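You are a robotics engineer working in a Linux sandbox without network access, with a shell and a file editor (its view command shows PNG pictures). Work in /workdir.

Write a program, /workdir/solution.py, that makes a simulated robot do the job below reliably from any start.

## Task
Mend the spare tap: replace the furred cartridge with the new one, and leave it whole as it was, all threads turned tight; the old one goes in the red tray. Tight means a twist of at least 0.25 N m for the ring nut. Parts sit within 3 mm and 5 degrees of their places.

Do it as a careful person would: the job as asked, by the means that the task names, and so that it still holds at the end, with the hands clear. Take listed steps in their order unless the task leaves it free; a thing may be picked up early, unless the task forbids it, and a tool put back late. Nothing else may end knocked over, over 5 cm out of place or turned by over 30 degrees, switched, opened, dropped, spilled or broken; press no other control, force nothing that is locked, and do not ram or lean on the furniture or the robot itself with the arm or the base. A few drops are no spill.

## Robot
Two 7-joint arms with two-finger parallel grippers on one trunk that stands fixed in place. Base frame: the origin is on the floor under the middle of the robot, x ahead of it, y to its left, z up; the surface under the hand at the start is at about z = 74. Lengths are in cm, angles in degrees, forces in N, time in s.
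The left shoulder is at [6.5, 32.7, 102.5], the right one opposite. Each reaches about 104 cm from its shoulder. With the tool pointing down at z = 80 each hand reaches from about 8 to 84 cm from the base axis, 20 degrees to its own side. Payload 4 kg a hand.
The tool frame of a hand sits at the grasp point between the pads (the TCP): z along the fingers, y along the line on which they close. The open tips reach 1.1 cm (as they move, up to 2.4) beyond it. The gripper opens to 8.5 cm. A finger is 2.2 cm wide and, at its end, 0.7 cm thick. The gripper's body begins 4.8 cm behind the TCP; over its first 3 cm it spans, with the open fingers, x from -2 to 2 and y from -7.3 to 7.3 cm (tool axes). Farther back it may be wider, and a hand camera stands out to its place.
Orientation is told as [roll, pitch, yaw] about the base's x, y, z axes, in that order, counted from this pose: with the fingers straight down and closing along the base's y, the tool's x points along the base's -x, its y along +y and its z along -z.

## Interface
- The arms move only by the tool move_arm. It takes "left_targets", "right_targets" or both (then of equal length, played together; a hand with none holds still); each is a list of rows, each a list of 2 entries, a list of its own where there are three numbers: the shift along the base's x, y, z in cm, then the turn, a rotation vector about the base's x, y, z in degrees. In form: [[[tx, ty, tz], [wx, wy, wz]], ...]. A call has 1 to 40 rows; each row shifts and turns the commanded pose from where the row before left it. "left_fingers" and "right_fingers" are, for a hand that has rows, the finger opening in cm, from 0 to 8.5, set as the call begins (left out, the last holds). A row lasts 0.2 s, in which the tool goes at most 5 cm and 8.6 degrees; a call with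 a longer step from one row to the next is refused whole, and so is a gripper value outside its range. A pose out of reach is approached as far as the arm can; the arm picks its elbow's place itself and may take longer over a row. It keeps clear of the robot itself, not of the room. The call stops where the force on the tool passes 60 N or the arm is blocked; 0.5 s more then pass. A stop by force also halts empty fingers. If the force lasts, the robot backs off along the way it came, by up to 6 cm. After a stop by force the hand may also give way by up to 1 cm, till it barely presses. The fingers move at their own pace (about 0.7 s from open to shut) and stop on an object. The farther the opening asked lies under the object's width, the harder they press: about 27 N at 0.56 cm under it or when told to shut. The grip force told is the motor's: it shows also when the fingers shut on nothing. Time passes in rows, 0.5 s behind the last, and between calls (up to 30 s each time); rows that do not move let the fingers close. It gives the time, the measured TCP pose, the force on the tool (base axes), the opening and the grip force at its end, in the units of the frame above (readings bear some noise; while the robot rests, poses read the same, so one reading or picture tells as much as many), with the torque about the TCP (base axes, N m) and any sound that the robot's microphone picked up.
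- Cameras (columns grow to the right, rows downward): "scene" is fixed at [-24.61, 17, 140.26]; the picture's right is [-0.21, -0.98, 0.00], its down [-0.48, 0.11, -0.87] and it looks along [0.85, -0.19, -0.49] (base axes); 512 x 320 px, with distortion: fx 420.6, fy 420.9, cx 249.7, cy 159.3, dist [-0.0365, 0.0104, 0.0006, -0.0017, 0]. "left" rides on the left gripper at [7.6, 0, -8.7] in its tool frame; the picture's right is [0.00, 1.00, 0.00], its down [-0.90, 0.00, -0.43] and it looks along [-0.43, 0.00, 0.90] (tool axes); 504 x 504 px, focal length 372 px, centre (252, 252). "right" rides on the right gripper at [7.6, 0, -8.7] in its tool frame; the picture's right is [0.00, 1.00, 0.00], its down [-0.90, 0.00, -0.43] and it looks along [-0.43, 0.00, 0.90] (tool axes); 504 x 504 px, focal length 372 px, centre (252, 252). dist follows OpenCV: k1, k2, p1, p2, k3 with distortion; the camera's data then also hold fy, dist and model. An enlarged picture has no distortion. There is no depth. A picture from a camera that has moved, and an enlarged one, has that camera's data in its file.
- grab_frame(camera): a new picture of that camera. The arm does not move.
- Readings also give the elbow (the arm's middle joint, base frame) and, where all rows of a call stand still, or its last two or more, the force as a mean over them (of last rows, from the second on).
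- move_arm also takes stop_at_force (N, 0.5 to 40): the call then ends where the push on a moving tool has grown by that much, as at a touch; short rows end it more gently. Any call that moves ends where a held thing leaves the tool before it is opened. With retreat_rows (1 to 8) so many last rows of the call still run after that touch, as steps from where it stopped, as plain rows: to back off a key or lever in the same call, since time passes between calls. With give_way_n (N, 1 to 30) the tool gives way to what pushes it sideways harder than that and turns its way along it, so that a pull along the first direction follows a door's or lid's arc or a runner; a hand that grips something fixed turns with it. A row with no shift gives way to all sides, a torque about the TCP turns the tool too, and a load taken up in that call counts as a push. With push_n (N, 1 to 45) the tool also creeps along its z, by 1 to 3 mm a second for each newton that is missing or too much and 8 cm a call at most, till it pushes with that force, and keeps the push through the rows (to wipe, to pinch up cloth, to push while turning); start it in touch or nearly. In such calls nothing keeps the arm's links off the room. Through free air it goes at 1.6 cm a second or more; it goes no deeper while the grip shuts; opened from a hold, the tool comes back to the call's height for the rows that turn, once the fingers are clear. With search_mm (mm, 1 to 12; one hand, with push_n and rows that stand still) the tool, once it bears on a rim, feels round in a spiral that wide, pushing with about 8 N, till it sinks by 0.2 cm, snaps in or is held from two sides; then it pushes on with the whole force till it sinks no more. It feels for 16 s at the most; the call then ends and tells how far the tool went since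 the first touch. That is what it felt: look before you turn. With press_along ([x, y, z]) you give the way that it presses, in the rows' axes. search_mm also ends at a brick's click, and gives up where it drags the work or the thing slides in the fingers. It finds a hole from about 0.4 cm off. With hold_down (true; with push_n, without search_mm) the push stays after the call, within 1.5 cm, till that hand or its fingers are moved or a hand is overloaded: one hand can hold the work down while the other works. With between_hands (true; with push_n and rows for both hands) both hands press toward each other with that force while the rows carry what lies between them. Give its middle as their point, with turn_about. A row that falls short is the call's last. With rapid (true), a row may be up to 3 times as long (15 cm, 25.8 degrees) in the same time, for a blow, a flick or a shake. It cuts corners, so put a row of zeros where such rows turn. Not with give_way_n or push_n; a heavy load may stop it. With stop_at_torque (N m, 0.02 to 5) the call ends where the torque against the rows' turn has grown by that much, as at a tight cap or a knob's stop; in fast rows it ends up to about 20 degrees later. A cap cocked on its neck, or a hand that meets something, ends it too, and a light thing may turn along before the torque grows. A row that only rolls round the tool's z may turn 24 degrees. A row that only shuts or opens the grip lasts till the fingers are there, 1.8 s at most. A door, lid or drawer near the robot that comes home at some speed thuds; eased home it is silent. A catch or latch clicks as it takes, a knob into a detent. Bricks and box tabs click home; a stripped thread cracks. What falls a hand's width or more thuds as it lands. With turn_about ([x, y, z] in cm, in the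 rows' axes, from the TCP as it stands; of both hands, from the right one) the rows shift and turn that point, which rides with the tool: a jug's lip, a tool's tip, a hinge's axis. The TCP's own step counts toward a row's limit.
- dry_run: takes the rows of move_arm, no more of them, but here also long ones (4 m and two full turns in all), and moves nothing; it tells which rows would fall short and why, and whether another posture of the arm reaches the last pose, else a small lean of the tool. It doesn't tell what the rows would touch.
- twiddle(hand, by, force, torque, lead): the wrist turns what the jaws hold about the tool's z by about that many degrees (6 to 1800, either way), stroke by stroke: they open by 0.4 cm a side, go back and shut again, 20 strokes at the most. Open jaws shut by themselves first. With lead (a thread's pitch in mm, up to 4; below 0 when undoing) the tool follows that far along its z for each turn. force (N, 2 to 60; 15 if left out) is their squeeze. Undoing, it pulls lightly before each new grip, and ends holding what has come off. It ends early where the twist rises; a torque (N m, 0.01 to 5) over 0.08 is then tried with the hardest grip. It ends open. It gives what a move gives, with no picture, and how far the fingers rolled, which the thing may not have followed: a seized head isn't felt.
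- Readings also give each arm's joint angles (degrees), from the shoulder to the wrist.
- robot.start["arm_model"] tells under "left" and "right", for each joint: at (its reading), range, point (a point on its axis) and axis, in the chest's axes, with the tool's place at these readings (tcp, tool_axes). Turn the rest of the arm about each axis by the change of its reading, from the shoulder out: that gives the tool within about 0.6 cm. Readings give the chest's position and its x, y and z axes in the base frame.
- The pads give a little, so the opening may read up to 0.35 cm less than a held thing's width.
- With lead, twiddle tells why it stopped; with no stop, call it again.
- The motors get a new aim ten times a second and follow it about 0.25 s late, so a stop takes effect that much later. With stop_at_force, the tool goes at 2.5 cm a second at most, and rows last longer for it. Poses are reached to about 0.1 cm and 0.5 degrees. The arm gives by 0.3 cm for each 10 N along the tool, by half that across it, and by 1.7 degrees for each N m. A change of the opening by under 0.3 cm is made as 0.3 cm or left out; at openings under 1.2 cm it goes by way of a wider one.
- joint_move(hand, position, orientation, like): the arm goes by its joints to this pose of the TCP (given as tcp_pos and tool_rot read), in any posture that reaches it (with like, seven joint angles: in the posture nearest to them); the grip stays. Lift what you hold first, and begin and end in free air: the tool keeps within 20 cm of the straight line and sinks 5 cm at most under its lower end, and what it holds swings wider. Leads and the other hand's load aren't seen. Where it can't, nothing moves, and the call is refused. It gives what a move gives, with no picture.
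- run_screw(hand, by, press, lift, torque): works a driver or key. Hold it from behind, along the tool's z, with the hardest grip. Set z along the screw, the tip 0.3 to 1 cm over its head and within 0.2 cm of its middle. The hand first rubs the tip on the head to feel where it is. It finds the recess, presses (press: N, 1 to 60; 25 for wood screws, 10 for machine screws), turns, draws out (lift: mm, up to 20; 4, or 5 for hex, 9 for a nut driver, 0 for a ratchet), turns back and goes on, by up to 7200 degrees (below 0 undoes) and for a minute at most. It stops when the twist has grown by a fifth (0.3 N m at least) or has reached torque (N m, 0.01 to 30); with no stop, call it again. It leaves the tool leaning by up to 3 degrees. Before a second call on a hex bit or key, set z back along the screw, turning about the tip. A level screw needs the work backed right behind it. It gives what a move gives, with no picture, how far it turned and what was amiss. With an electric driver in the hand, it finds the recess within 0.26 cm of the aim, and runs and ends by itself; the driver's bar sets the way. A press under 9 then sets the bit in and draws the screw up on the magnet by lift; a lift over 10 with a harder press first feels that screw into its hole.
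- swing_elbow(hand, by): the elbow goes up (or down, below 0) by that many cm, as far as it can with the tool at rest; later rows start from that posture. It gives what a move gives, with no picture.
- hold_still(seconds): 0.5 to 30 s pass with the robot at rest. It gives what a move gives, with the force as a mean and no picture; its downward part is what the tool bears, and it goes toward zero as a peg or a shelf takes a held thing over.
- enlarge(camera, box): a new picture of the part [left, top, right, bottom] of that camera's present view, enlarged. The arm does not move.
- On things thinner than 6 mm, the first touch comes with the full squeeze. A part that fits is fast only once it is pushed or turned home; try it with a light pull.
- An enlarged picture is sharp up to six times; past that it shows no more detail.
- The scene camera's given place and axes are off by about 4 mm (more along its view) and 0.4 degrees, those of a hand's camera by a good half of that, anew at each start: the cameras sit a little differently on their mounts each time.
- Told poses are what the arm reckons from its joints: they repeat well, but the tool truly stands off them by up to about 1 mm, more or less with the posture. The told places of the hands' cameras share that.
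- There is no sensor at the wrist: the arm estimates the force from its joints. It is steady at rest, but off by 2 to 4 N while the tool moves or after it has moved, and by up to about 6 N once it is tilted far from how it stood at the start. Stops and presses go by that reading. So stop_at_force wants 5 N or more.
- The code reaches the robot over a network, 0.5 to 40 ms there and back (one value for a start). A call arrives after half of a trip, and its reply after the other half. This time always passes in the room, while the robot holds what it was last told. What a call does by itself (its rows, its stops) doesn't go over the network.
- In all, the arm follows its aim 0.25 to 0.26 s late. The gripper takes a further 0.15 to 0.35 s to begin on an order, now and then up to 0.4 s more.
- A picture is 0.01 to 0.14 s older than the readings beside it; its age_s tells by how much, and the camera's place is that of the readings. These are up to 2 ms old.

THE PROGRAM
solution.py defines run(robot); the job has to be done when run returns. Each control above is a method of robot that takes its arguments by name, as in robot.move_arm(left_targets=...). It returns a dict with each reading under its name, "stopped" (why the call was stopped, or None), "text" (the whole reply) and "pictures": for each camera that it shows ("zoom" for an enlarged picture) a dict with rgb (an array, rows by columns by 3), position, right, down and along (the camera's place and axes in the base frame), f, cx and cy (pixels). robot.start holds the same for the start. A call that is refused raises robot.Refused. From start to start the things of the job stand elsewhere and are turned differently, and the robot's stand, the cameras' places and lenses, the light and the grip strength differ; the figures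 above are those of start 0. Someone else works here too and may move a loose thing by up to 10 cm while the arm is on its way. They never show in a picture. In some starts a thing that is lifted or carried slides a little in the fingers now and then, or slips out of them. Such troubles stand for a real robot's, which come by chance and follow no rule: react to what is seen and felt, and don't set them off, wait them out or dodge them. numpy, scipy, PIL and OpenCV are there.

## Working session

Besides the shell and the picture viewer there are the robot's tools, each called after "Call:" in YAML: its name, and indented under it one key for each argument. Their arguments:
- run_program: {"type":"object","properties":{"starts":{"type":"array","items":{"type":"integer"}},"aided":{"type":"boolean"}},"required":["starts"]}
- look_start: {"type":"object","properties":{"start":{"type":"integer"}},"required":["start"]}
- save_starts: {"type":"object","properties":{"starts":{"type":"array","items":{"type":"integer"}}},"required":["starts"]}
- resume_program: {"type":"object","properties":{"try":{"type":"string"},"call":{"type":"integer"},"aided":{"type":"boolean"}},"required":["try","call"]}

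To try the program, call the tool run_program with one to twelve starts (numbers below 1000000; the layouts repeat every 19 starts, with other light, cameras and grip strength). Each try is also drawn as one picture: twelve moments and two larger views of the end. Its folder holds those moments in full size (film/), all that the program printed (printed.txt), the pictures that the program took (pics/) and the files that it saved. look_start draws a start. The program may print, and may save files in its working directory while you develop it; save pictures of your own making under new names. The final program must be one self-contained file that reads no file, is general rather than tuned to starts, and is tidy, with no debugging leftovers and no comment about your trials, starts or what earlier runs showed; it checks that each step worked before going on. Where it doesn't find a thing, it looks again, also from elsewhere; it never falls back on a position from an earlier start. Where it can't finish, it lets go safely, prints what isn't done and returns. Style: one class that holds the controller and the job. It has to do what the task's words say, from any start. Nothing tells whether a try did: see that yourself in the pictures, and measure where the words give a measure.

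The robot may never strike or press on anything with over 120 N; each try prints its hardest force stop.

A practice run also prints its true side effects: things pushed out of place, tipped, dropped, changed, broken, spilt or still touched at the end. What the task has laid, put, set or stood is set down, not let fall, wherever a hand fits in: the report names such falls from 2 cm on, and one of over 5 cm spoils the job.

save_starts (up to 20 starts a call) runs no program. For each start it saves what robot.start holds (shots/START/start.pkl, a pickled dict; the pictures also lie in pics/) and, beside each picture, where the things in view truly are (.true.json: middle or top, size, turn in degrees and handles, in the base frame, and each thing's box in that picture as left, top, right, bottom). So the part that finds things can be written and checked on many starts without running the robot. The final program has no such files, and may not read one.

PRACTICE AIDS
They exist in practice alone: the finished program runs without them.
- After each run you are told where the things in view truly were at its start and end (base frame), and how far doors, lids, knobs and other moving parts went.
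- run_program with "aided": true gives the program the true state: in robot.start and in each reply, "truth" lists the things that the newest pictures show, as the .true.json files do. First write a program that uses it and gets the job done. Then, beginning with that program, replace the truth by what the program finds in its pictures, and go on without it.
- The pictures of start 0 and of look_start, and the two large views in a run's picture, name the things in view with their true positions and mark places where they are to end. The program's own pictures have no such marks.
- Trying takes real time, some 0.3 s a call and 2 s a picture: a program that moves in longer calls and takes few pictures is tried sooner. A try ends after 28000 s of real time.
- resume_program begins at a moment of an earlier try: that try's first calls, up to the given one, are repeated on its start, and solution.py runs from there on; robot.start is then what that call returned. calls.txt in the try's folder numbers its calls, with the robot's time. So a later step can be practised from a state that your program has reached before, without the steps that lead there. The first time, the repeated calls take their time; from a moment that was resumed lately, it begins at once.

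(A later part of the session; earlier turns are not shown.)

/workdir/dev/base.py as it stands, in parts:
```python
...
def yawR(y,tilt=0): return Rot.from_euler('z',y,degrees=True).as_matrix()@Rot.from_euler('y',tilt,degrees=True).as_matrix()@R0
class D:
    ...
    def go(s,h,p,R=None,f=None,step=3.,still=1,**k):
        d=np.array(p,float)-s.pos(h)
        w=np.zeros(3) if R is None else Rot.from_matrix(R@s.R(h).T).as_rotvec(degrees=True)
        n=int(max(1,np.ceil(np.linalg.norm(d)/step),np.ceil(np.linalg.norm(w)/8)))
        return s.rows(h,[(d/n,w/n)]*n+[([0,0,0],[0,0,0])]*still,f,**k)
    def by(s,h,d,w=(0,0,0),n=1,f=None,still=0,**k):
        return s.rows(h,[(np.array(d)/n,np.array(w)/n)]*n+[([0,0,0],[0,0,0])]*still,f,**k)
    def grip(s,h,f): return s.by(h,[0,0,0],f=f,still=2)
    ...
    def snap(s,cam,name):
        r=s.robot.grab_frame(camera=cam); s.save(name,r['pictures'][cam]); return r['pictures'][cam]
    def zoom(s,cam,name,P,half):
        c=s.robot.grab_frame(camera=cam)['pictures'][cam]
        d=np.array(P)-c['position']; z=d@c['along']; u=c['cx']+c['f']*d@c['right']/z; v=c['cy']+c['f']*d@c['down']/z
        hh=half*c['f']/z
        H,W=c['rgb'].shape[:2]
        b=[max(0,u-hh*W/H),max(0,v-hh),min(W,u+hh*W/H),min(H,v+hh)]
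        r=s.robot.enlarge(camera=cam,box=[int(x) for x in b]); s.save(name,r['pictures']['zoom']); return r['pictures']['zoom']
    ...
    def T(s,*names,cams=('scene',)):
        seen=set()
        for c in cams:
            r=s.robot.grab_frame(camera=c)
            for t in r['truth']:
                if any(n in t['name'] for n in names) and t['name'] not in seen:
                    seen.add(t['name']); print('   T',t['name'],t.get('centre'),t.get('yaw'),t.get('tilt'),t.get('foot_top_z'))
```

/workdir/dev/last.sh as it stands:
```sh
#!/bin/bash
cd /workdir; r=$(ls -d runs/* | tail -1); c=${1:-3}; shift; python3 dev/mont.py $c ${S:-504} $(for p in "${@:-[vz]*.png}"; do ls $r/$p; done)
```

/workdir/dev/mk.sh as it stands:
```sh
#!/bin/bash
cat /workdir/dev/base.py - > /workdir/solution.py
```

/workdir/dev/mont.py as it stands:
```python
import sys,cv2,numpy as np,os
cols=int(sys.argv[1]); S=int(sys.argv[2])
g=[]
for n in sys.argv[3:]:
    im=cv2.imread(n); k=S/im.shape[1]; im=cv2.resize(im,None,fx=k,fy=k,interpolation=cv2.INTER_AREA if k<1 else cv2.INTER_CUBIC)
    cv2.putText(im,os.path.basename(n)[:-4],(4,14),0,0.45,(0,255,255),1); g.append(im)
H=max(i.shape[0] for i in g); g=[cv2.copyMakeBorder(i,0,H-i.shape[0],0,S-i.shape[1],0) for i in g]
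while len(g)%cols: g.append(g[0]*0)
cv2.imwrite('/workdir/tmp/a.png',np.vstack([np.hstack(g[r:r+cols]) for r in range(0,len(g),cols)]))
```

Call:
resume_program:
  try: "runs/007_start2"
  call: 54
  aided: true

```text
start 2: the program ran to its end; ended at 222 s after 20 calls; force stops 0; side effects: mt nut is still touched; mt lever is still touched; picture: runs/009_start2/film.png
truly, at the start (base frame, cm): new cartridge middle [57.7, 5.3, 77.4], turned 125.0 degrees; ring nut middle [51.0, 0.1, 83.3], turned -45.0 degrees; tap lever middle [48.5, -2.4, 87.4], turned -45.0 degrees; red tray top [69.4, 4.3, 74.4], turned -45.0 degrees
truly, at the end (base frame, cm): new cartridge middle [57.7, 5.3, 77.4], turned 125.0 degrees; ring nut middle [50.9, 0.2, 90.6], turned -35.0 degrees; tap lever middle [32.5, -37.5, 104.4], turned -44.0 degrees; furred cartridge middle [51.0, 0.1, 83.8], turned -45.0 degrees; red tray top [69.4, 4.3, 74.4], turned -45.0 degrees; red tray middle [69.4, 4.3, 75.1], turned -45.0 degrees; blue caramel jar middle [65.8, -19.7, 76.2], turned -45.0 degrees; red jam jar middle [72.9, -12.7, 76.2], turned -45.0 degrees; mixer tap leaflet middle [80.7, 17.6, 87.3], turned -50.0 degrees; brown carton left wall middle [79.6, -25.7, 74.8], turned to 2.0 degrees (shut 90.0, open 0.0); brown carton left top flap middle [85.8, -19.6, 74.8], turned to 0.0 degrees (shut 90.0, open 0.0)
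truly, parts that move: brown carton left bottom flap turns from 90 (shut) to 0 (open) degrees: 0 at the start, 0 to 0 on the way, 0 at the end; brown carton front bottom flap turns from 90 (shut) to 0 (open) degrees: 0 at the start, 0 to 0 on the way, 0 at the end; brown carton left wall turns from 90 (shut) to 0 (open) degrees: 2 at the start, 2 to 2 on the way, 2 at the end; brown carton left top flap turns from 90 (shut) to 0 (open) degrees: 0 at the start, 0 to 0 on the way, 0 at the end
move_arm t 210.3 [34.99, -34.92, 105.03] [0.0, 0.3, -135.2] F [1.4, -0.9, -3.4] M [0.31, 0.36, 0.12] gap 4.22 43.3 J [22.5, -2.7, 25.7, 108.3, 1.0, 74.0, 47.7] stop None
move_arm t 212.6 [50.97, 0.09, 84.82] [0.1, 0.1, 0.1] F [0.8, -2.5, -1.2] M [0.36, 0.05, -0.17] gap 6.39 0.2 J [69.7, 63.2, 75.3, 80.0, -60.7, 81.8, -175.5] stop None
move_arm t 214.1 [50.97, 0.09, 84.83] [0.1, 0.2, 0.1] F [0.8, -2.4, -1.3] M [0.37, 0.07, -0.19] gap 5.07 43.2 J [69.7, 63.2, 75.3, 80.0, -60.7, 81.8, -175.5] stop None
move_arm t 215.2 [50.97, 0.09, 84.83] [0.1, 0.2, 0.1] F [1.6, -2.9, -9.5] M [0.34, 0.05, -0.18] gap 5.07 43.2 J [69.7, 63.2, 75.3, 80.0, -60.6, 81.8, -175.5] stop None
   T ring nut [51.0, 0.1, 83.8] -41.0 0 [82.1, 85.4]
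move_arm t 215.9 [50.97, 0.09, 84.83] [0.1, 0.2, 0.1] F [-0.2, -2.0, -1.4] M [0.36, 0.1, -0.18] gap 5.07 43.3 J [69.7, 63.2, 75.2, 80.0, -60.6, 81.8, -175.5] stop None
move_arm t 217.4 [50.98, 0.08, 84.84] [0.1, 0.2, 6.5] F [0.7, -1.6, -0.6] M [0.28, 0.11, 0.04] gap 5.07 43.5 J [70.9, 79.7, 101.4, 80.0, -81.5, 103.1, -175.4] stop None
   >> left hand out of reach, approached as far as the arm can: row 1 (row 1: joint 7 at its end (1 is at the shoulder); short by 0.0 cm and 8.0 degrees)
move_arm t 218.5 [50.96, 0.05, 85.07] [0.1, 0.2, 6.5] F [0.1, -1.0, -1.2] M [0.1, 0.06, -0.04] gap 5.07 43.2 J [70.9, 79.5, 101.5, 79.8, -81.3, 103.2, -175.4] stop None
   T ring nut [51.0, 0.0, 84.0] -35.0 0 [82.4, 85.7]
move_arm t 219.8 [50.94, 0.08, 86.13] [0.2, 0.2, 6.5] F [0.3, -0.8, -2.4] M [0.16, 0.05, -0.15] gap 5.07 43.1 J [70.4, 80.4, 104.9, 79.2, -82.9, 106.4, -175.4] stop None
   T ring nut [51.0, 0.1, 85.1] -35.0 0 [83.4, 86.7]
   T furred cartridge [51.0, 0.1, 83.8] -45.0 0 [80.4, 87.2]
move_arm t 221.2 [50.96, 0.13, 88.13] [0.1, 0.2, 6.5] F [1.1, -0.9, -2.1] M [0.22, 0.13, -0.11] gap 5.07 43.1 J [68.5, 83.4, 113.5, 77.8, -88.1, 114.5, -175.4] stop None
   T ring nut [51.0, 0.1, 87.1] -35.0 0 [85.4, 88.7]
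   T furred cartridge [51.0, 0.1, 83.8] -45.0 0 [80.4, 87.2]
move_arm t 222.1 [50.92, 0.26, 91.66] [-0.2, 0.0, 6.2] F [0.2, -0.6, -3.3] M [0.06, 0.15, -0.05] gap 5.07 44.1 J [67.6, 80.8, 116.3, 75.7, -87.2, 117.6, -175.3] stop None
   >> left hand out of reach, approached as far as the arm can: row 2 (row 2: joint 6, 7 at its end (1 is at the shoulder); short by 1.2 cm and 0.0 degrees)
   T ring nut [50.9, 0.3, 90.6] -35.0 0 [88.9, 92.3]
   T furred cartridge [51.0, 0.1, 83.8] -45.0 0 [80.4, 87.2]
```

```bash
cd /workdir; dev/last.sh 3;  r=$(ls -d runs/* | tail -1); cut -c1-460 $r/printed.txt; tail -3 $r/calls.txt
```

```text
move_arm t 210.3 [34.99, -34.92, 105.03] [0.0, 0.3, -135.2] F [1.4, -0.9, -3.4] M [0.31, 0.36, 0.12] gap 4.22 43.3 J [22.5, -2.7, 25.7, 108.3, 1.0, 74.0, 47.7] stop None
move_arm t 212.6 [50.97, 0.09, 84.82] [0.1, 0.1, 0.1] F [0.8, -2.5, -1.2] M [0.36, 0.05, -0.17] gap 6.39 0.2 J [69.7, 63.2, 75.3, 80.0, -60.7, 81.8, -175.5] stop None
move_arm t 214.1 [50.97, 0.09, 84.83] [0.1, 0.2, 0.1] F [0.8, -2.4, -1.3] M [0.37, 0.07, -0.19] gap 5.07 43.2 J [69.7, 63.2, 75.3, 80.0, -60.7, 81.8, -175.5] stop None
move_arm t 215.2 [50.97, 0.09, 84.83] [0.1, 0.2, 0.1] F [1.6, -2.9, -9.5] M [0.34, 0.05, -0.18] gap 5.07 43.2 J [69.7, 63.2, 75.3, 80.0, -60.6, 81.8, -175.5] stop None
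   T ring nut [51.0, 0.1, 83.8] -41.0 0 [82.1, 85.4]
move_arm t 215.9 [50.97, 0.09, 84.83] [0.1, 0.2, 0.1] F [-0.2, -2.0, -1.4] M [0.36, 0.1, -0.18] gap 5.07 43.3 J [69.7, 63.2, 75.2, 80.0, -60.6, 81.8, -175.5] stop None
move_arm t 217.4 [50.98, 0.08, 84.84] [0.1, 0.2, 6.5] F [0.7, -1.6, -0.6] M [0.28, 0.11, 0.04] gap 5.07 43.5 J [70.9, 79.7, 101.4, 80.0, -81.5, 103.1, -175.4] stop None
   >> left hand out of reach, approached as far as the arm can: row 1 (row 1: joint 7 at its end (1 is at the shoulder); short by 0.0 cm and 8.0 degrees)
move_arm t 218.5 [50.96, 0.05, 85.07] [0.1, 0.2, 6.5] F [0.1, -1.0, -1.2] M [0.1, 0.06, -0.04] gap 5.07 43.2 J [70.9, 79.5, 101.5, 79.8, -81.3, 103.2, -175.4] stop None
   T ring nut [51.0, 0.0, 84.0] -35.0 0 [82.4, 85.7]
move_arm t 219.8 [50.94, 0.08, 86.13] [0.2, 0.2, 6.5] F [0.3, -0.8, -2.4] M [0.16, 0.05, -0.15] gap 5.07 43.1 J [70.4, 80.4, 104.9, 79.2, -82.9, 106.4, -175.4] stop None
   T ring nut [51.0, 0.1, 85.1] -35.0 0 [83.4, 86.7]
   T furred cartridge [51.0, 0.1, 83.8] -45.0 0 [80.4, 87.2]
move_arm t 221.2 [50.96, 0.13, 88.13] [0.1, 0.2, 6.5] F [1.1, -0.9, -2.1] M [0.22, 0.13, -0.11] gap 5.07 43.1 J [68.5, 83.4, 113.5, 77.8, -88.1, 114.5, -175.4] stop None
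   T ring nut [51.0, 0.1, 87.1] -35.0 0 [85.4, 88.7]
   T furred cartridge [51.0, 0.1, 83.8] -45.0 0 [80.4, 87.2]
move_arm t 222.1 [50.92, 0.26, 91.66] [-0.2, 0.0, 6.2] F [0.2, -0.6, -3.3] M [0.06, 0.15, -0.05] gap 5.07 44.1 J [67.6, 80.8, 116.3, 75.7, -87.2, 117.6, -175.3] stop None
   >> left hand out of reach, approached as far as the arm can: row 2 (row 2: joint 6, 7 at its end (1 is at the shoulder); short by 1.2 cm and 0.0 degrees)
   T ring nut [50.9, 0.3, 90.6] -35.0 0 [88.9, 92.3]
   T furred cartridge [51.0, 0.1, 83.8] -45.0 0 [80.4, 87.2]
72 222.2 s enlarge
73 222.2 s grab_frame
74 222.2 s enlarge
```

View /workdir/tmp/a.png

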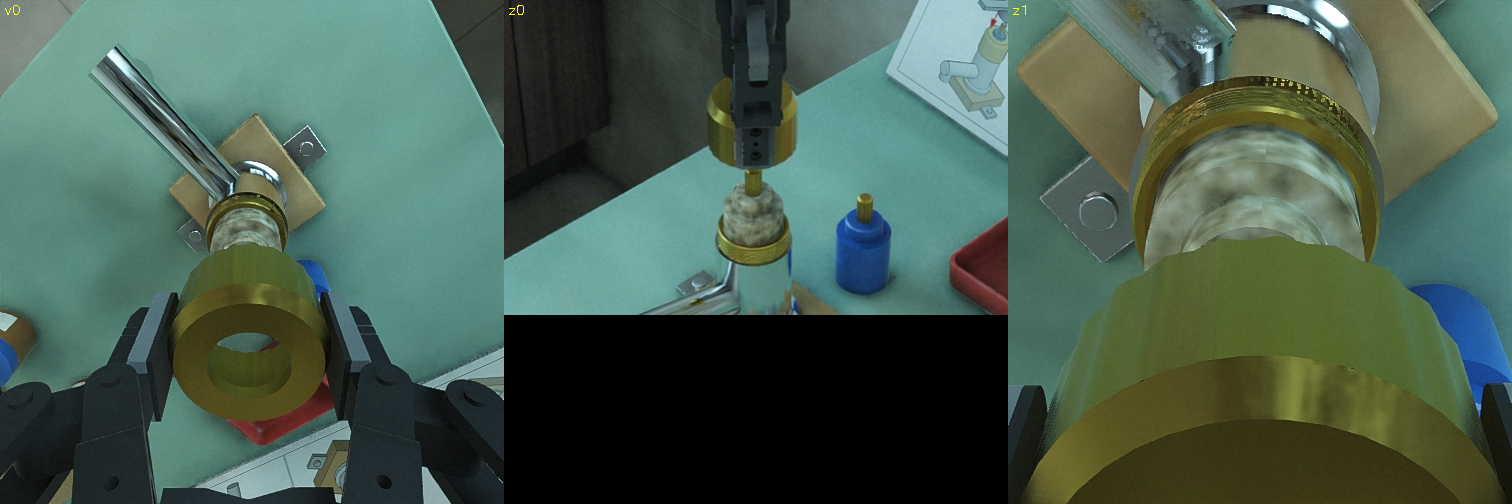

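```bash
cd /workdir; dev/mk.sh <<'E'
def run(robot):
    d=D(robot); h='left'
    d.by(h,[0,0,2],[0,0,-30],n=4)
    d.by(h,[0,0,0],[0,0,-200],n=10)
    d.go(h,[43,9,92],yawR(135)); d.go(h,[43,9,77.6]); d.by(h,[0,0,-1.5],n=5,stop_at_force=5); d.T('nut')
    d.grip(h,7); d.go(h,[43,9,94]); d.snap(h,'v0'); d.T('nut')
    d.go(h,[51,0.1,94],f=5.5); d.snap(h,'v1'); d.zoom(h,'z1',[51,0.1,84],4)
    d.go(h,[51,0.1,85.4],still=2,step=1.5); d.grip(h,0); d.snap(h,'v2')
    for i in range(4):
        d.by(h,[0,0,0.3],still=2); d.T('furred')
    d.by(h,[0,0,2],n=4,still=2); d.T('furred')
    d.by(h,[0,0,6],n=4,still=2); d.snap(h,'v3'); d.zoom('scene','z2',[51,0.1,88],9)
    d.go(h,[69.4,4.3,92]);d.go(h,[69.4,4.3,80.2]); d.by(h,[0,0,-1.5],n=5,stop_at_force=5); d.T('furred')
    d.grip(h,5); d.go(h,[69.4,4.3,94]); d.snap(h,'v4'); d.T('furred')
    d.go(h,[51+4,0.1-4,92]); d.snap(h,'v5'); d.zoom(h,'z5',[51,0.1,82],4)
E
```

```text
(no output)
```

Call:
resume_program:
  try: "runs/009_start2"
  call: 74
  aided: true

```text
start 2: the program ran to its end; ended at 259 s after 43 calls; force stops 0; side effects: mt lever is still touched; picture: runs/010_start2/film.png
truly, at the start (base frame, cm): new cartridge middle [57.7, 5.3, 77.4], turned 125.0 degrees; ring nut middle [51.0, 0.1, 83.3], turned -45.0 degrees; tap lever middle [48.5, -2.4, 87.4], turned -45.0 degrees; red tray top [69.4, 4.3, 74.4], turned -45.0 degrees
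truly, at the end (base frame, cm): new cartridge middle [57.7, 5.3, 77.4], turned 125.0 degrees; ring nut middle [42.9, 9.0, 75.6], turned 98.0 degrees; tap lever middle [32.5, -37.5, 104.4], turned -44.0 degrees; furred cartridge middle [69.4, 4.4, 77.8], turned -35.0 degrees; red tray top [69.4, 4.3, 74.4], turned -45.0 degrees; red tray middle [69.4, 4.3, 75.1], turned -45.0 degrees; blue caramel jar middle [65.8, -19.7, 76.2], turned -45.0 degrees; red jam jar middle [72.9, -12.7, 76.2], turned -45.0 degrees; mixer tap leaflet middle [80.7, 17.6, 87.3], turned -50.0 degrees; brown carton left wall middle [79.6, -25.7, 74.8], turned to 2.0 degrees (shut 90.0, open 0.0); brown carton left top flap middle [85.8, -19.6, 74.8], turned to 0.0 degrees (shut 90.0, open 0.0)
truly, parts that move: brown carton left bottom flap turns from 90 (shut) to 0 (open) degrees: 0 at the start, 0 to 0 on the way, 0 at the end; brown carton front bottom flap turns from 90 (shut) to 0 (open) degrees: 0 at the start, 0 to 0 on the way, 0 at the end; brown carton left wall turns from 90 (shut) to 0 (open) degrees: 2 at the start, 2 to 2 on the way, 2 at the end; brown carton left top flap turns from 90 (shut) to 0 (open) degrees: 0 at the start, 0 to 0 on the way, 0 at the end
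0.3, 0.0, 134.6] F [0.2, -0.9, -2.0] M [0.19, 0.02, -0.11] gap 3.47 43.2 J [17.9, 48.4, -35.2, 76.9, 29.1, 63.6, -11.5] stop None
   T furred cartridge [51.0, 0.1, 84.4] -45.0 0 [81.0, 87.8]
move_arm t 243.9 [51.04, 0.15, 86.32] [-0.3, 0.0, 134.6] F [0.9, -1.6, -2.1] M [0.31, 0.1, 0.06] gap 3.47 44.1 J [17.9, 48.2, -35.2, 76.8, 28.9, 63.9, -11.4] stop None
   T furred cartridge [51.0, 0.1, 84.7] -45.0 0 [81.3, 88.1]
move_arm t 245.0 [51.03, 0.13, 86.64] [-0.3, 0.1, 134.6] F [1.1, -2.3, -1.7] M [0.33, 0.13, 0.05] gap 3.47 43.5 J [17.9, 47.9, -35.3, 76.6, 28.8, 64.3, -11.2] stop None
   T furred cartridge [51.0, 0.1, 85.0] -45.0 0 [81.6, 88.4]
move_arm t 246.7 [51.05, 0.17, 88.67] [-0.3, 0.1, 134.6] F [0.8, -1.8, -0.8] M [0.15, 0.1, -0.21] gap 3.47 43.5 J [17.8, 46.5, -35.8, 75.2, 27.8, 66.8, -10.4] stop None
   T furred cartridge [51.0, 0.2, 87.0] -45.0 0 [83.6, 90.4]
move_arm t 248.4 [51.02, 0.11, 94.64] [-0.3, 0.0, 134.6] F [1.5, -1.6, -1.0] M [0.28, 0.36, -0.06] gap 3.47 43.7 J [18.0, 43.1, -36.7, 69.6, 25.3, 75.0, -8.1] stop None
move_arm t 250.7 [69.47, 4.3, 91.97] [-0.3, 0.0, 134.6] F [0.9, -2.5, -1.9] M [0.37, 0.13, 0.16] gap 3.47 43.3 J [20.2, 67.5, -32.3, 18.3, 30.1, 96.6, 15.6] stop None
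move_arm t 252.3 [69.37, 4.36, 80.12] [-0.3, 0.0, 134.6] F [0.7, -1.0, -1.2] M [0.06, 0.12, 0.04] gap 3.43 42.1 J [16.8, 70.5, -30.9, 35.1, 29.9, 78.8, 11.0] stop None
move_arm t 253.6 [69.39, 4.37, 79.73] [-0.3, 0.0, 134.6] F [-1.3, -1.7, 0.1] M [0.17, -0.14, 0.09] gap 3.43 42.0 J [16.8, 70.8, -30.8, 35.3, 29.8, 78.4, 11.0] stop stopped in row 3 (left hand): the force on the tool changed by as much as was asked; the commanded pose now lies on the row's line, as far along as the tool got
   >> stopped in row 3 (left hand): the force on the tool changed by as much as was asked; the commanded pose now lies on the row's line, as far along as the tool got
   T furred cartridge [69.4, 4.4, 77.8] -35.0 1 [74.4, 81.2]
move_arm t 255.1 [69.39, 4.38, 79.73] [-0.3, 0.0, 134.6] F [-1.3, -1.9, 0.0] M [0.18, -0.16, 0.09] gap 5.0 0.2 J [16.8, 70.8, -30.8, 35.3, 29.8, 78.4, 11.0] stop None
move_arm t 256.8 [69.39, 4.25, 93.95] [-0.3, 0.1, 134.6] F [1.9, -1.8, -1.4] M [0.22, 0.44, 0.06] gap 5.0 0.0 J [21.9, 68.1, -29.4, 12.1, 27.9, 101.1, 17.6] stop None
   T furred cartridge [69.4, 4.4, 77.8] -35.0 0 [74.4, 81.2]
move_arm t 258.9 [54.92, -3.93, 92.02] [-0.3, 0.0, 134.6] F [0.3, -0.7, -0.4] M [0.09, 0.14, -0.15] gap 5.0 0.0 J [23.8, 51.2, -32.8, 56.8, 25.9, 78.1, -6.1] stop None
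```

```bash
cd /workdir; dev/last.sh 3;  r=$(ls -d runs/* | tail -1); cut -c1-460 $r/printed.txt | head -14; tail -3 $r/calls.txt
```

```text
move_arm t 223.6 [50.9, 0.17, 93.61] [0.0, -0.2, -24.0] F [-0.1, -1.5, -2.2] M [0.24, 0.12, -0.05] gap 5.07 43.1 J [70.1, 70.1, 102.0, 73.9, -73.5, 106.3, -147.7] stop None
move_arm t 226.6 [50.93, 0.25, 93.67] [0.2, 0.0, 136.4] F [-0.9, -2.0, -2.3] M [0.21, -0.04, -0.06] gap 5.03 41.6 J [17.2, 43.6, -37.3, 70.9, 25.7, 73.6, -10.3] stop None
move_arm t 228.1 [42.98, 9.04, 91.97] [-0.1, 0.0, 135.1] F [0.6, -2.7, -1.3] M [0.33, 0.1, -0.09] gap 5.03 41.6 J [6.3, 31.2, -39.8, 97.7, 22.8, 59.5, -9.0] stop None
move_arm t 229.8 [42.88, 9.0, 77.54] [-0.3, 0.0, 134.6] F [1.7, -1.9, -2.3] M [0.19, 0.32, -0.08] gap 5.03 41.7 J [13.0, 44.3, -30.5, 106.5, 35.0, 38.8, -19.0] stop None
move_arm t 231.4 [42.99, 8.93, 76.74] [-0.3, 0.0, 134.6] F [-0.4, -2.7, -1.6] M [0.43, -0.01, -0.08] gap 5.03 41.6 J [13.5, 45.2, -29.7, 106.5, 35.5, 37.8, -19.4] stop stopped in row 5 (left hand): the force on the tool changed by as much as was asked; the commanded pose now lies on the row's line, as far along as the tool got
   >> stopped in row 5 (left hand): the force on the tool changed by as much as was asked; the commanded pose now lies on the row's line, as far along as the tool got
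   T ring nut [42.9, 9.0, 75.7] 98.0 0 [74.0, 77.3]
move_arm t 232.9 [42.99, 8.93, 76.74] [-0.3, 0.0, 134.6] F [-0.2, -3.0, -1.9] M [0.44, -0.02, -0.09] gap 7.0 0.0 J [13.5, 45.2, -29.7, 106.5, 35.5, 37.8, -19.4] stop None
move_arm t 234.8 [42.92, 9.06, 94.01] [-0.3, 0.0, 134.6] F [1.0, -1.8, -0.4] M [0.35, 0.16, -0.13] gap 6.97 0.0 J [6.1, 29.4, -40.2, 95.9, 21.3, 62.4, -7.2] stop None
   T ring nut [42.9, 9.0, 75.6] 98.0 0 [74.0, 77.3]
move_arm t 236.6 [51.02, 0.07, 93.99] [-0.3, 0.0, 134.6] F [0.2, -1.7, -0.7] M [0.14, 0.07, -0.02] gap 5.47 0.1 J [17.9, 43.6, -36.8, 70.1, 25.7, 74.3, -8.5] stop None
move_arm t 238.8 [51.09, 0.14, 85.4] [-0.3, 0.0, 134.6] F [1.2, -1.5, -1.3] M [0.09, 0.19, -0.02] gap 5.47 0.1 J [17.9, 48.9, -35.0, 77.3, 29.4, 62.9, -11.7] stop None
move_arm t 240.5 [51.07, 0.1, 85.43] [-0.3, 0.0, 134.6] F [0.3, -2.3, -1.3] M [0.22, 0.06, 0.01] gap 3.47 43.1 J [18.0, 48.8, -35.0, 77.2, 29.4, 62.9, -11.7] stop None
move_arm t 241.6 [51.07, 0.1, 85.71] [-0.3, 0.0, 134.6] F [1.2, -1.4, -1.0] M [0.22, 0.15, -0.14] gap 3.47 43.2 J [18.0, 48.6, -35.1, 77.1, 29.2, 63.2, -11.6] stop None
115 258.9 s grab_frame
116 258.9 s grab_frame
117 258.9 s enlarge
```

View /workdir/tmp/a.png

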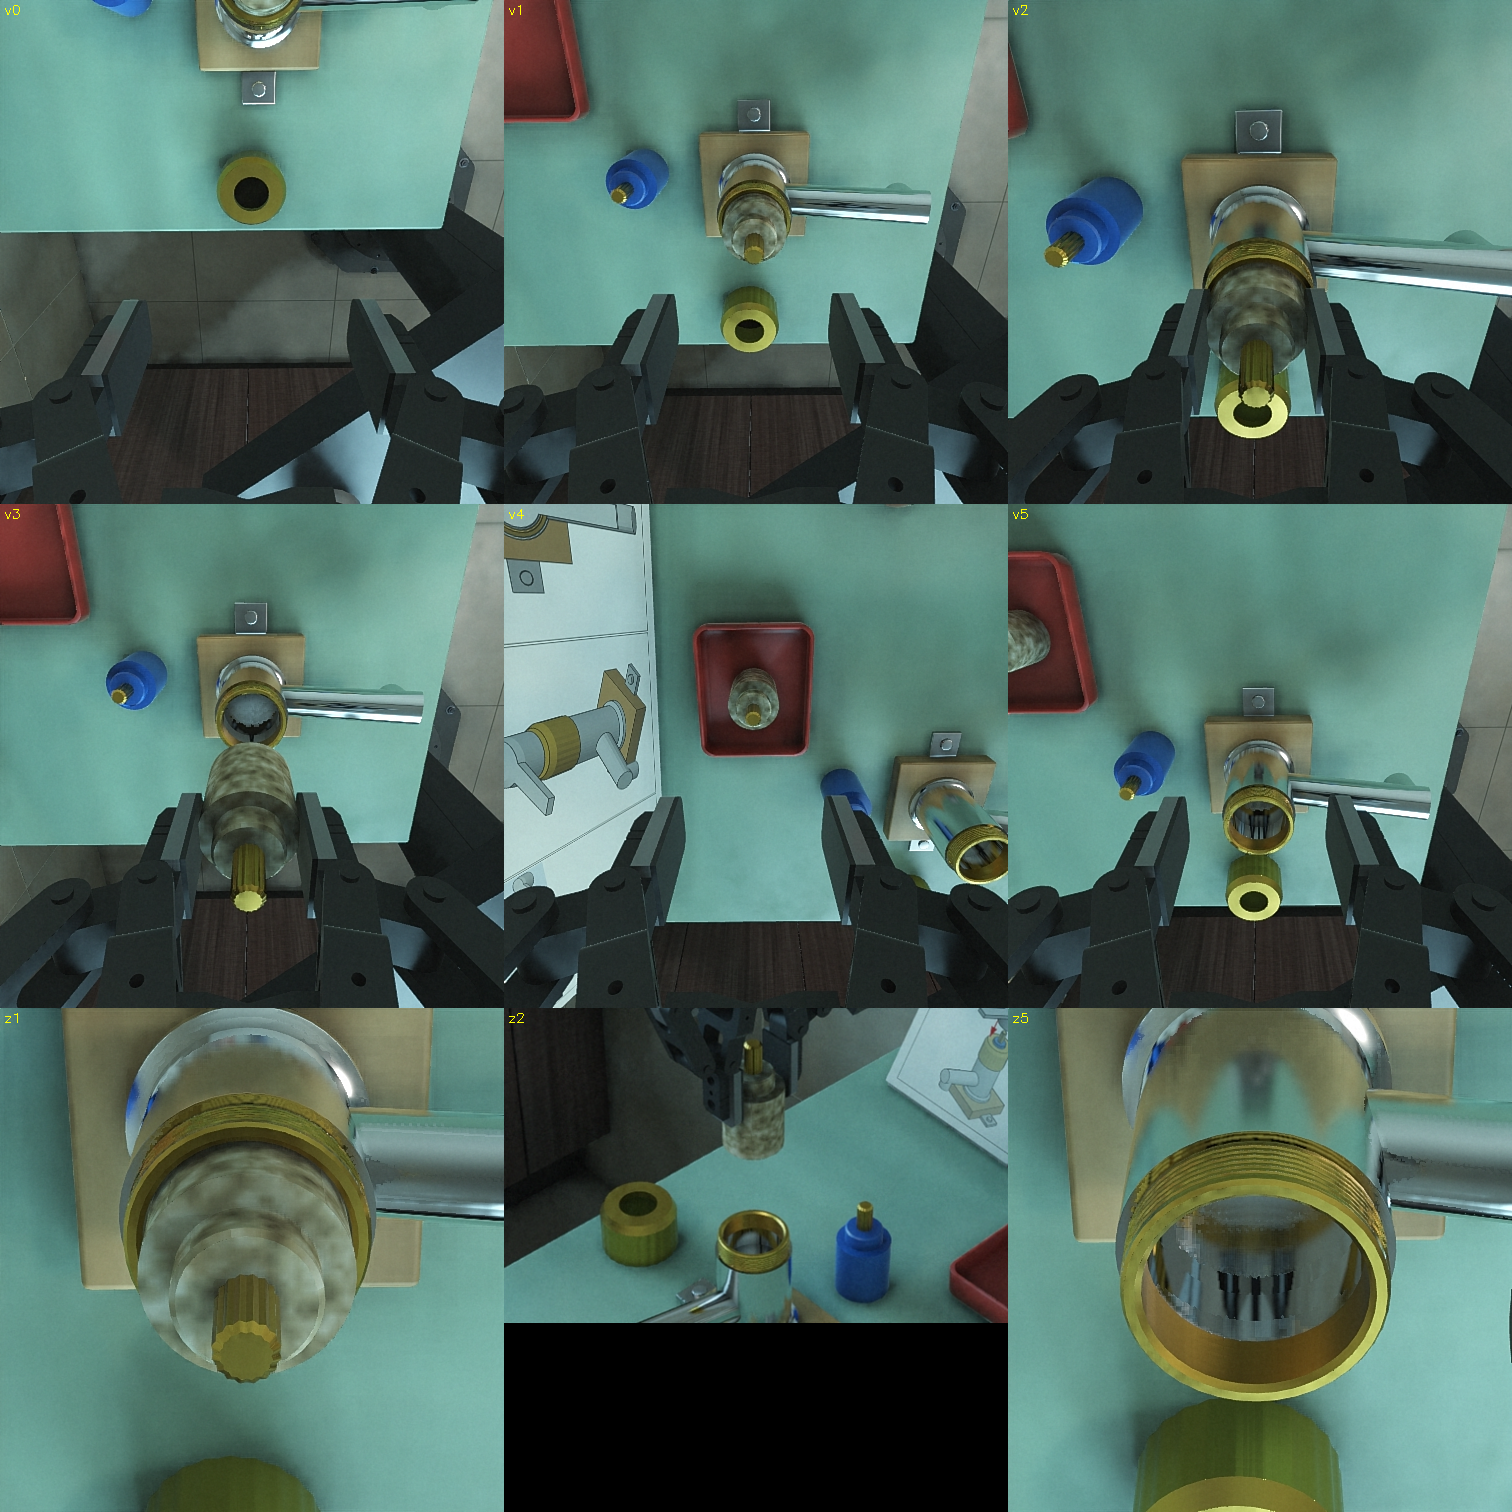

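```bash
cd /workdir; dev/mk.sh <<'E'
def run(robot):
    d=D(robot); h='left'
    d.go(h,[57.7,5.3,92],yawR(45),f=5.5)
    d.go(h,[57.7,5.3,79.0],still=2,step=1.5); d.grip(h,0); d.snap(h,'v0')
    d.go(h,[57.7,5.3,92]); d.go(h,[51,0.1,92]); d.snap(h,'v1');  d.T('new',cams=('left',))
    d.go(h,[51,0.1,88.3],still=2)
    d.by(h,[0,0,-3.5],n=14,stop_at_force=6);d.T('new',cams=('left',))
    d.by(h,[0,0,0],[0,0,40],n=5,still=2); d.T('new',cams=('left',))
    d.grip(h,5.5); d.go(h,[51,0.1,92]); d.snap(h,'v2');  d.T('new',cams=('left',))
    d.go(h,[42.9,9,92],yawR(135),f=7); d.go(h,[42.9,9,76.8],still=2); d.grip(h,0)
    d.go(h,[42.9,9,92]); d.go(h,[51,0.1,92]); d.by(h,[0,0,0],[0,0,140],n=8); d.go(h,[51,0.1,86.5],step=1,still=2); d.T('nut',cams=('left',))
    d.by(h,[0,0,-2.5],n=12,stop_at_force=6);d.T('nut',cams=('left',))
    for i in range(3):
        d.by(h,[0,0,-0.15/4],[0,0,-90],n=6,still=2);d.T('nut',cams=('left',))
    d.by(h,[0,0,0.4],still=2);d.T('nut',cams=('left',))
    d.by(h,[0,0,-0.4],still=2)
E
```

```text
(no output)
```

Call:
resume_program:
  try: "runs/010_start2"
  call: 117
  aided: true

```text
start 2: the program ran to its end; ended at 305 s after 36 calls; force stops 0; side effects: mt lever is still touched; picture: runs/011_start2/film.png
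truly, at the start (base frame, cm): new cartridge middle [57.7, 5.3, 77.4], turned 125.0 degrees; ring nut middle [51.0, 0.1, 83.3], turned -45.0 degrees; tap lever middle [48.5, -2.4, 87.4], turned -45.0 degrees; red tray top [69.4, 4.3, 74.4], turned -45.0 degrees
truly, at the end (base frame, cm): new cartridge middle [57.6, 5.2, 77.4], turned 125.0 degrees; ring nut middle [43.3, 9.2, 75.6], turned 97.0 degrees; tap lever middle [32.5, -37.5, 104.4], turned -44.0 degrees; furred cartridge middle [69.3, 4.5, 77.8], turned -43.0 degrees; red tray top [69.4, 4.3, 74.4], turned -45.0 degrees; red tray middle [69.4, 4.3, 75.1], turned -45.0 degrees; blue caramel jar middle [65.8, -19.7, 76.2], turned -45.0 degrees; red jam jar middle [72.9, -12.7, 76.2], turned -45.0 degrees; mixer tap leaflet middle [80.7, 17.6, 87.3], turned -50.0 degrees; brown carton left wall middle [79.6, -25.7, 74.8], turned to 2.0 degrees (shut 90.0, open 0.0); brown carton left top flap middle [85.8, -19.6, 74.8], turned to 0.0 degrees (shut 90.0, open 0.0)
truly, parts that move: brown carton left wall turns from 90 (shut) to 0 (open) degrees: 2 at the start, 2 to 2 on the way, 2 at the end; brown carton left top flap turns from 90 (shut) to 0 (open) degrees: 0 at the start, 0 to 0 on the way, 0 at the end
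[42.94, 9.03, 76.74] [0.0, 0.1, 135.1] F [1.3, -2.0, -0.5] M [0.31, 0.3, -0.04] gap 7.0 0.1 J [15.2, 44.3, -26.6, 106.8, 31.8, 36.3, -16.5] stop None
move_arm t 285.5 [42.93, 9.02, 76.75] [-0.1, 0.1, 135.1] F [0.5, -1.8, -1.2] M [0.3, 0.19, -0.07] gap 5.07 43.3 J [15.3, 44.3, -26.5, 106.8, 31.9, 36.3, -16.6] stop None
move_arm t 286.8 [42.91, 9.08, 85.82] [0.2, 0.1, 135.2] F [0.4, -1.3, -0.9] M [0.05, 0.12, -0.1] gap 1.9 2.1 J [10.6, 35.2, -33.0, 102.8, 24.3, 49.1, -10.2] stop stopped in row 4 (left hand): the held thing left the tool; the commanded pose is now the measured one
   >> stopped in row 4 (left hand): the held thing left the tool; the commanded pose is now the measured one
move_arm t 288.5 [50.99, 0.09, 91.99] [0.2, 0.0, 135.2] F [-0.3, -1.4, -0.8] M [0.18, 0.05, -0.03] gap 0.0 34.7 J [19.6, 43.5, -32.1, 72.3, 22.7, 70.3, -7.2] stop None
move_arm t 290.9 [51.0, 0.06, 92.0] [0.1, 0.1, -84.8] F [1.6, -1.3, 0.4] M [0.06, 0.36, -0.13] gap 0.0 34.4 J [69.6, 58.1, 78.6, 74.8, -56.2, 88.6, -93.8] stop None
move_arm t 293.1 [50.98, 0.12, 86.48] [0.1, 0.1, -84.9] F [1.8, -1.2, -0.7] M [0.13, 0.21, -0.01] gap 0.0 34.4 J [69.8, 61.9, 76.2, 79.3, -59.6, 83.1, -91.0] stop None
   T ring nut [43.3, 9.2, 75.6] 97.0 0 [74.0, 77.3]
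move_arm t 296.0 [51.02, 0.12, 83.96] [0.0, 0.1, -84.9] F [0.8, -2.6, -0.7] M [0.39, 0.06, -0.02] gap 0.0 34.6 J [69.6, 63.6, 74.5, 80.6, -61.0, 80.6, -90.2] stop None
   T ring nut [43.3, 9.2, 75.6] 97.0 0 [74.0, 77.3]
move_arm t 298.1 [51.02, 0.15, 83.96] [0.1, 0.1, -174.9] F [0.0, -2.0, -2.1] M [0.25, 0.02, -0.17] gap 0.0 34.5 J [42.2, 44.7, 11.3, 79.7, -9.5, 56.4, -33.9] stop None
   T ring nut [43.3, 9.2, 75.6] 97.0 0 [74.0, 77.3]
move_arm t 300.4 [50.99, 0.15, 83.84] [0.1, 0.1, 95.3] F [-0.2, -2.8, -1.0] M [0.37, -0.09, -0.06] gap 0.0 34.5 J [19.1, 49.3, -32.0, 78.3, 27.4, 60.1, 28.9] stop None
   T ring nut [43.3, 9.2, 75.6] 97.0 0 [74.0, 77.3]
move_arm t 302.6 [51.01, 0.16, 83.79] [0.1, 0.1, 5.1] F [1.3, -1.6, -0.7] M [0.32, 0.13, -0.05] gap 0.0 34.4 J [6.0, 64.4, -69.0, 77.5, 59.7, 77.2, 99.7] stop None
   T ring nut [43.3, 9.2, 75.6] 97.0 0 [74.0, 77.3]
move_arm t 303.8 [51.0, 0.13, 84.2] [0.1, 0.1, 5.1] F [1.5, -0.7, -0.8] M [0.18, 0.25, -0.18] gap 0.0 34.0 J [6.1, 64.1, -69.1, 77.3, 59.3, 77.6, 99.8] stop None
   T ring nut [43.3, 9.2, 75.6] 97.0 0 [74.0, 77.3]
move_arm t 304.9 [51.02, 0.12, 83.76] [0.1, 0.1, 5.1] F [1.1, -1.4, -0.1] M [0.26, 0.21, 0.01] gap 0.0 34.3 J [6.1, 64.4, -68.9, 77.5, 59.6, 77.2, 99.7] stop None
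```

```bash
cd /workdir; dev/last.sh 3;  r=$(ls -d runs/* | tail -1); cut -c1-200 $r/printed.txt | head -24; tail -1 $r/calls.txt
```

```text
move_arm t 262.9 [57.75, 5.19, 91.97] [-0.1, -0.2, 45.2] F [0.0, -1.8, -1.7] M [0.11, 0.01, -0.04] gap 5.58 0.0 J [6.0, 53.4, -53.1, 64.2, 40.9, 79.9, 81.8] stop None
move_arm t 265.6 [57.65, 5.35, 78.98] [-0.1, -0.2, 45.3] F [-0.9, -0.4, 0.2] M [0.01, -0.15, -0.14] gap 5.58 0.0 J [5.9, 62.0, -48.7, 73.0, 47.1, 65.1, 76.5] stop None
move_arm t 267.3 [57.66, 5.34, 79.01] [-0.1, -0.2, 45.3] F [-0.8, -0.5, 0.9] M [0.04, -0.14, -0.16] gap 3.43 43.7 J [5.9, 62.0, -48.7, 72.9, 47.1, 65.2, 76.5] stop None
move_arm t 268.6 [57.66, 5.25, 89.58] [-0.1, -0.1, 45.2] F [1.5, -1.5, -1.3] M [0.19, 0.24, -0.23] gap 0.0 23.4 J [5.5, 55.0, -53.2, 66.5, 42.3, 77.2, 80.4] stop stopped in row 5 (left hand): the held
   >> stopped in row 5 (left hand): the held thing left the tool; the commanded pose is now the measured one
move_arm t 269.9 [50.98, 0.02, 92.05] [0.0, -0.2, 45.2] F [1.6, -2.7, 0.6] M [0.46, 0.29, -0.11] gap 0.0 23.0 J [11.3, 50.1, -53.7, 71.7, 39.6, 76.8, 71.6] stop None
   T new cartridge [57.6, 5.2, 77.4] 125.0 0 [74.0, 80.8]
move_arm t 271.2 [50.99, 0.11, 88.23] [0.1, -0.1, 45.2] F [1.8, -0.6, -1.4] M [0.06, 0.27, -0.04] gap 0.0 23.2 J [11.2, 52.4, -52.1, 75.0, 41.2, 71.9, 70.2] stop None
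move_arm t 274.5 [51.03, 0.15, 84.72] [0.1, -0.1, 45.2] F [0.2, -1.2, 0.3] M [0.11, 0.04, 0.04] gap 0.0 22.6 J [11.1, 55.1, -51.5, 77.3, 43.8, 68.2, 68.3] stop None
   T new cartridge [57.6, 5.2, 77.4] 125.0 0 [74.0, 80.8]
move_arm t 276.5 [51.06, 0.18, 84.77] [-0.2, -0.3, 85.2] F [-0.2, -1.6, -1.2] M [0.33, 0.08, 0.0] gap 0.0 23.2 J [14.9, 51.5, -41.9, 77.5, 35.7, 64.5, 33.4] stop None
   T new cartridge [57.6, 5.2, 77.4] 125.0 0 [74.0, 80.8]
move_arm t 278.2 [51.02, 0.19, 84.77] [-0.2, -0.2, 85.1] F [0.9, -2.7, -0.7] M [0.41, 0.15, -0.04] gap 5.51 0.1 J [14.8, 51.4, -41.9, 77.6, 35.7, 64.3, 33.5] stop None
move_arm t 279.5 [50.95, 0.04, 91.98] [-0.2, -0.2, 85.1] F [0.4, -1.6, -0.9] M [0.26, 0.14, -0.13] gap 5.51 0.1 J [14.3, 47.1, -45.3, 72.1, 33.1, 73.7, 35.8] stop None
   T new cartridge [57.6, 5.2, 77.4] 125.0 0 [74.0, 80.8]
move_arm t 281.7 [42.89, 9.01, 92.02] [0.0, 0.2, 135.2] F [1.5, -0.9, -1.1] M [0.17, 0.37, 0.05] gap 7.0 0.1 J [8.7, 29.9, -35.9, 97.9, 20.1, 58.5, -6.7] stop None
move_arm t 283.8 [42.94, 9.03, 76.74] [0.0, 0.1, 135.1] F [1.3, -2.0, -0.5] M [0.31, 0.3, -0.04] gap 7.0 0.1 J [15.2, 44.3, -26.6, 106.8, 31.8, 36.3, -16.5] stop None
move_arm t 285.5 [42.93, 9.02, 76.75] [-0.1, 0.1, 135.1] F [0.5, -1.8, -1.2] M [0.3, 0.19, -0.07] gap 5.07 43.3 J [15.3, 44.3, -26.5, 106.8, 31.9, 36.3, -16.6] stop None
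move_arm t 286.8 [42.91, 9.08, 85.82] [0.2, 0.1, 135.2] F [0.4, -1.3, -0.9] M [0.05, 0.12, -0.1] gap 1.9 2.1 J [10.6, 35.2, -33.0, 102.8, 24.3, 49.1, -10.2] stop stopped in row 4 (left hand): the held
   >> stopped in row 4 (left hand): the held thing left the tool; the commanded pose is now the measured one
move_arm t 288.5 [50.99, 0.09, 91.99] [0.2, 0.0, 135.2] F [-0.3, -1.4, -0.8] M [0.18, 0.05, -0.03] gap 0.0 34.7 J [19.6, 43.5, -32.1, 72.3, 22.7, 70.3, -7.2] stop None
move_arm t 290.9 [51.0, 0.06, 92.0] [0.1, 0.1, -84.8] F [1.6, -1.3, 0.4] M [0.06, 0.36, -0.13] gap 0.0 34.4 J [69.6, 58.1, 78.6, 74.8, -56.2, 88.6, -93.8] stop None
move_arm t 293.1 [50.98, 0.12, 86.48] [0.1, 0.1, -84.9] F [1.8, -1.2, -0.7] M [0.13, 0.21, -0.01] gap 0.0 34.4 J [69.8, 61.9, 76.2, 79.3, -59.6, 83.1, -91.0] stop None
   T ring nut [43.3, 9.2, 75.6] 97.0 0 [74.0, 77.3]
153 304.9 s move_arm
```

```bash
cd /workdir; dev/mk.sh <<'E'
def run(robot):
    d=D(robot); h='left'
    d.go(h,[57.7,5.3,92],yawR(45),f=5.5)
    for k,step in enumerate([3,3,0.5,0.5,3,1.5]):
        d.go(h,[57.7,5.3,79.0],still=2,step=1.5); d.grip(h,0)
        print('LIFT',step)
        d.go(h,[57.7,5.3,88],step=step); d.T('new',cams=('left',))
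        if d.r['left_finger_gap']<3: d.grip(h,5.5)
        else:
            d.go(h,[57.7,5.3,79.1],still=2,step=1.5);d.grip(h,5.5)
E
```

```text
(no output)
```

Call:
resume_program:
  try: "runs/010_start2"
  call: 117
  aided: true

```text
start 2: the program ran to its end; ended at 320 s after 37 calls; force stops 0; side effects: mt lever is still touched; picture: runs/012_start2/film.png
truly, at the start (base frame, cm): new cartridge middle [57.7, 5.3, 77.4], turned 125.0 degrees; ring nut middle [51.0, 0.1, 83.3], turned -45.0 degrees; tap lever middle [48.5, -2.4, 87.4], turned -45.0 degrees; red tray top [69.4, 4.3, 74.4], turned -45.0 degrees
truly, at the end (base frame, cm): new cartridge middle [57.5, 5.3, 77.4], turned 124.0 degrees; ring nut middle [42.9, 9.0, 75.6], turned 93.0 degrees; tap lever middle [32.5, -37.5, 104.4], turned -44.0 degrees; furred cartridge middle [69.3, 4.5, 77.8], turned -43.0 degrees; red tray top [69.4, 4.3, 74.4], turned -45.0 degrees; red tray middle [69.4, 4.3, 75.1], turned -45.0 degrees; red jam jar middle [72.9, -12.7, 76.2], turned -45.0 degrees; mixer tap leaflet middle [80.7, 17.6, 87.3], turned -50.0 degrees; blue caramel jar middle [65.8, -19.7, 76.2], turned -45.0 degrees; brown carton left top flap middle [85.8, -19.6, 74.8], turned to 0.0 degrees (shut 90.0, open 0.0); brown carton left wall middle [79.6, -25.7, 74.8], turned to 2.0 degrees (shut 90.0, open 0.0)
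truly, parts that move: brown carton left wall turns from 90 (shut) to 0 (open) degrees: 2 at the start, 2 to 2 on the way, 2 at the end; brown carton left top flap turns from 90 (shut) to 0 (open) degrees: 0 at the start, 0 to 0 on the way, 0 at the end
.76, 5.34, 78.99] [0.0, -0.1, 45.2] F [1.3, -1.9, -0.2] M [0.32, 0.15, 0.08] gap 3.43 43.2 J [5.7, 62.3, -49.2, 72.6, 47.5, 65.6, 76.5] stop None
LIFT 0.5
move_arm t 298.7 [57.7, 5.37, 87.92] [0.0, -0.1, 45.2] F [0.0, -2.4, -2.2] M [0.39, 0.01, -0.19] gap 3.43 43.4 J [5.5, 55.7, -51.9, 67.9, 42.4, 75.0, 80.2] stop None
   T new cartridge [57.6, 5.3, 86.3] 124.0 0 [82.9, 89.7]
move_arm t 300.8 [57.7, 5.28, 79.06] [0.0, -0.1, 45.2] F [-0.1, -1.6, 0.1] M [0.3, 0.01, -0.08] gap 3.43 42.8 J [5.9, 62.1, -49.0, 72.6, 47.3, 65.6, 76.6] stop None
move_arm t 302.5 [57.7, 5.28, 79.07] [0.0, -0.1, 45.2] F [0.0, -1.6, 0.7] M [0.31, 0.03, -0.08] gap 5.51 0.1 J [5.9, 62.1, -49.0, 72.6, 47.3, 65.6, 76.6] stop None
move_arm t 303.6 [57.7, 5.27, 79.07] [0.0, -0.1, 45.2] F [-0.1, -1.5, 0.7] M [0.29, 0.01, -0.1] gap 5.51 0.0 J [5.9, 62.1, -49.0, 72.6, 47.3, 65.6, 76.6] stop None
move_arm t 305.4 [57.71, 5.27, 79.08] [0.0, -0.1, 45.2] F [0.1, -1.5, 0.8] M [0.28, 0.03, -0.08] gap 3.43 44.0 J [5.9, 62.1, -49.0, 72.6, 47.3, 65.6, 76.6] stop None
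LIFT 3
move_arm t 306.7 [57.72, 5.32, 87.94] [0.0, -0.1, 45.2] F [1.5, -1.4, -1.3] M [0.27, 0.28, -0.04] gap 3.43 43.5 J [5.7, 55.7, -51.7, 67.7, 42.2, 75.0, 80.4] stop None
   T new cartridge [57.6, 5.2, 85.9] 124.0 0 [82.5, 89.3]
move_arm t 308.8 [57.75, 5.26, 79.48] [-0.1, -0.1, 45.2] F [0.9, -0.9, 4.7] M [0.23, 0.28, -0.08] gap 3.43 44.1 J [5.9, 61.7, -49.0, 72.4, 46.8, 65.9, 76.9] stop None
move_arm t 311.1 [57.75, 5.25, 79.48] [0.0, -0.1, 45.2] F [1.4, -1.4, -1.0] M [0.2, 0.2, -0.08] gap 5.51 0.0 J [6.0, 61.8, -48.9, 72.3, 46.8, 66.0, 76.9] stop None
move_arm t 312.3 [57.66, 5.37, 78.63] [0.0, -0.1, 45.2] F [0.3, -2.0, -0.1] M [0.38, 0.08, -0.03] gap 5.51 0.1 J [5.9, 62.3, -48.5, 73.0, 47.2, 64.9, 76.6] stop None
move_arm t 313.8 [57.66, 5.37, 78.65] [0.0, -0.1, 45.2] F [0.0, -1.1, 0.1] M [0.27, 0.03, -0.04] gap 3.43 43.4 J [5.9, 62.2, -48.5, 73.0, 47.2, 64.9, 76.6] stop None
LIFT 1.5
move_arm t 315.9 [57.75, 5.26, 88.03] [0.0, -0.1, 45.2] F [0.0, -0.5, -2.6] M [-0.1, 0.04, -0.09] gap 3.43 43.3 J [5.9, 55.5, -51.3, 67.6, 41.9, 75.0, 80.5] stop None
   T new cartridge [57.6, 5.1, 86.8] 124.0 0 [83.4, 90.2]
move_arm t 318.0 [57.62, 5.35, 79.09] [0.2, -0.1, 45.2] F [1.6, -2.2, -0.8] M [0.32, 0.29, -0.06] gap 3.43 43.9 J [6.1, 61.8, -48.4, 72.7, 46.6, 65.5, 76.9] stop None
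move_arm t 319.7 [57.62, 5.34, 79.09] [0.2, -0.1, 45.2] F [1.5, -2.2, -0.2] M [0.34, 0.27, -0.07] gap 5.51 0.1 J [6.1, 61.8, -48.4, 72.7, 46.6, 65.5, 76.9] stop None
```

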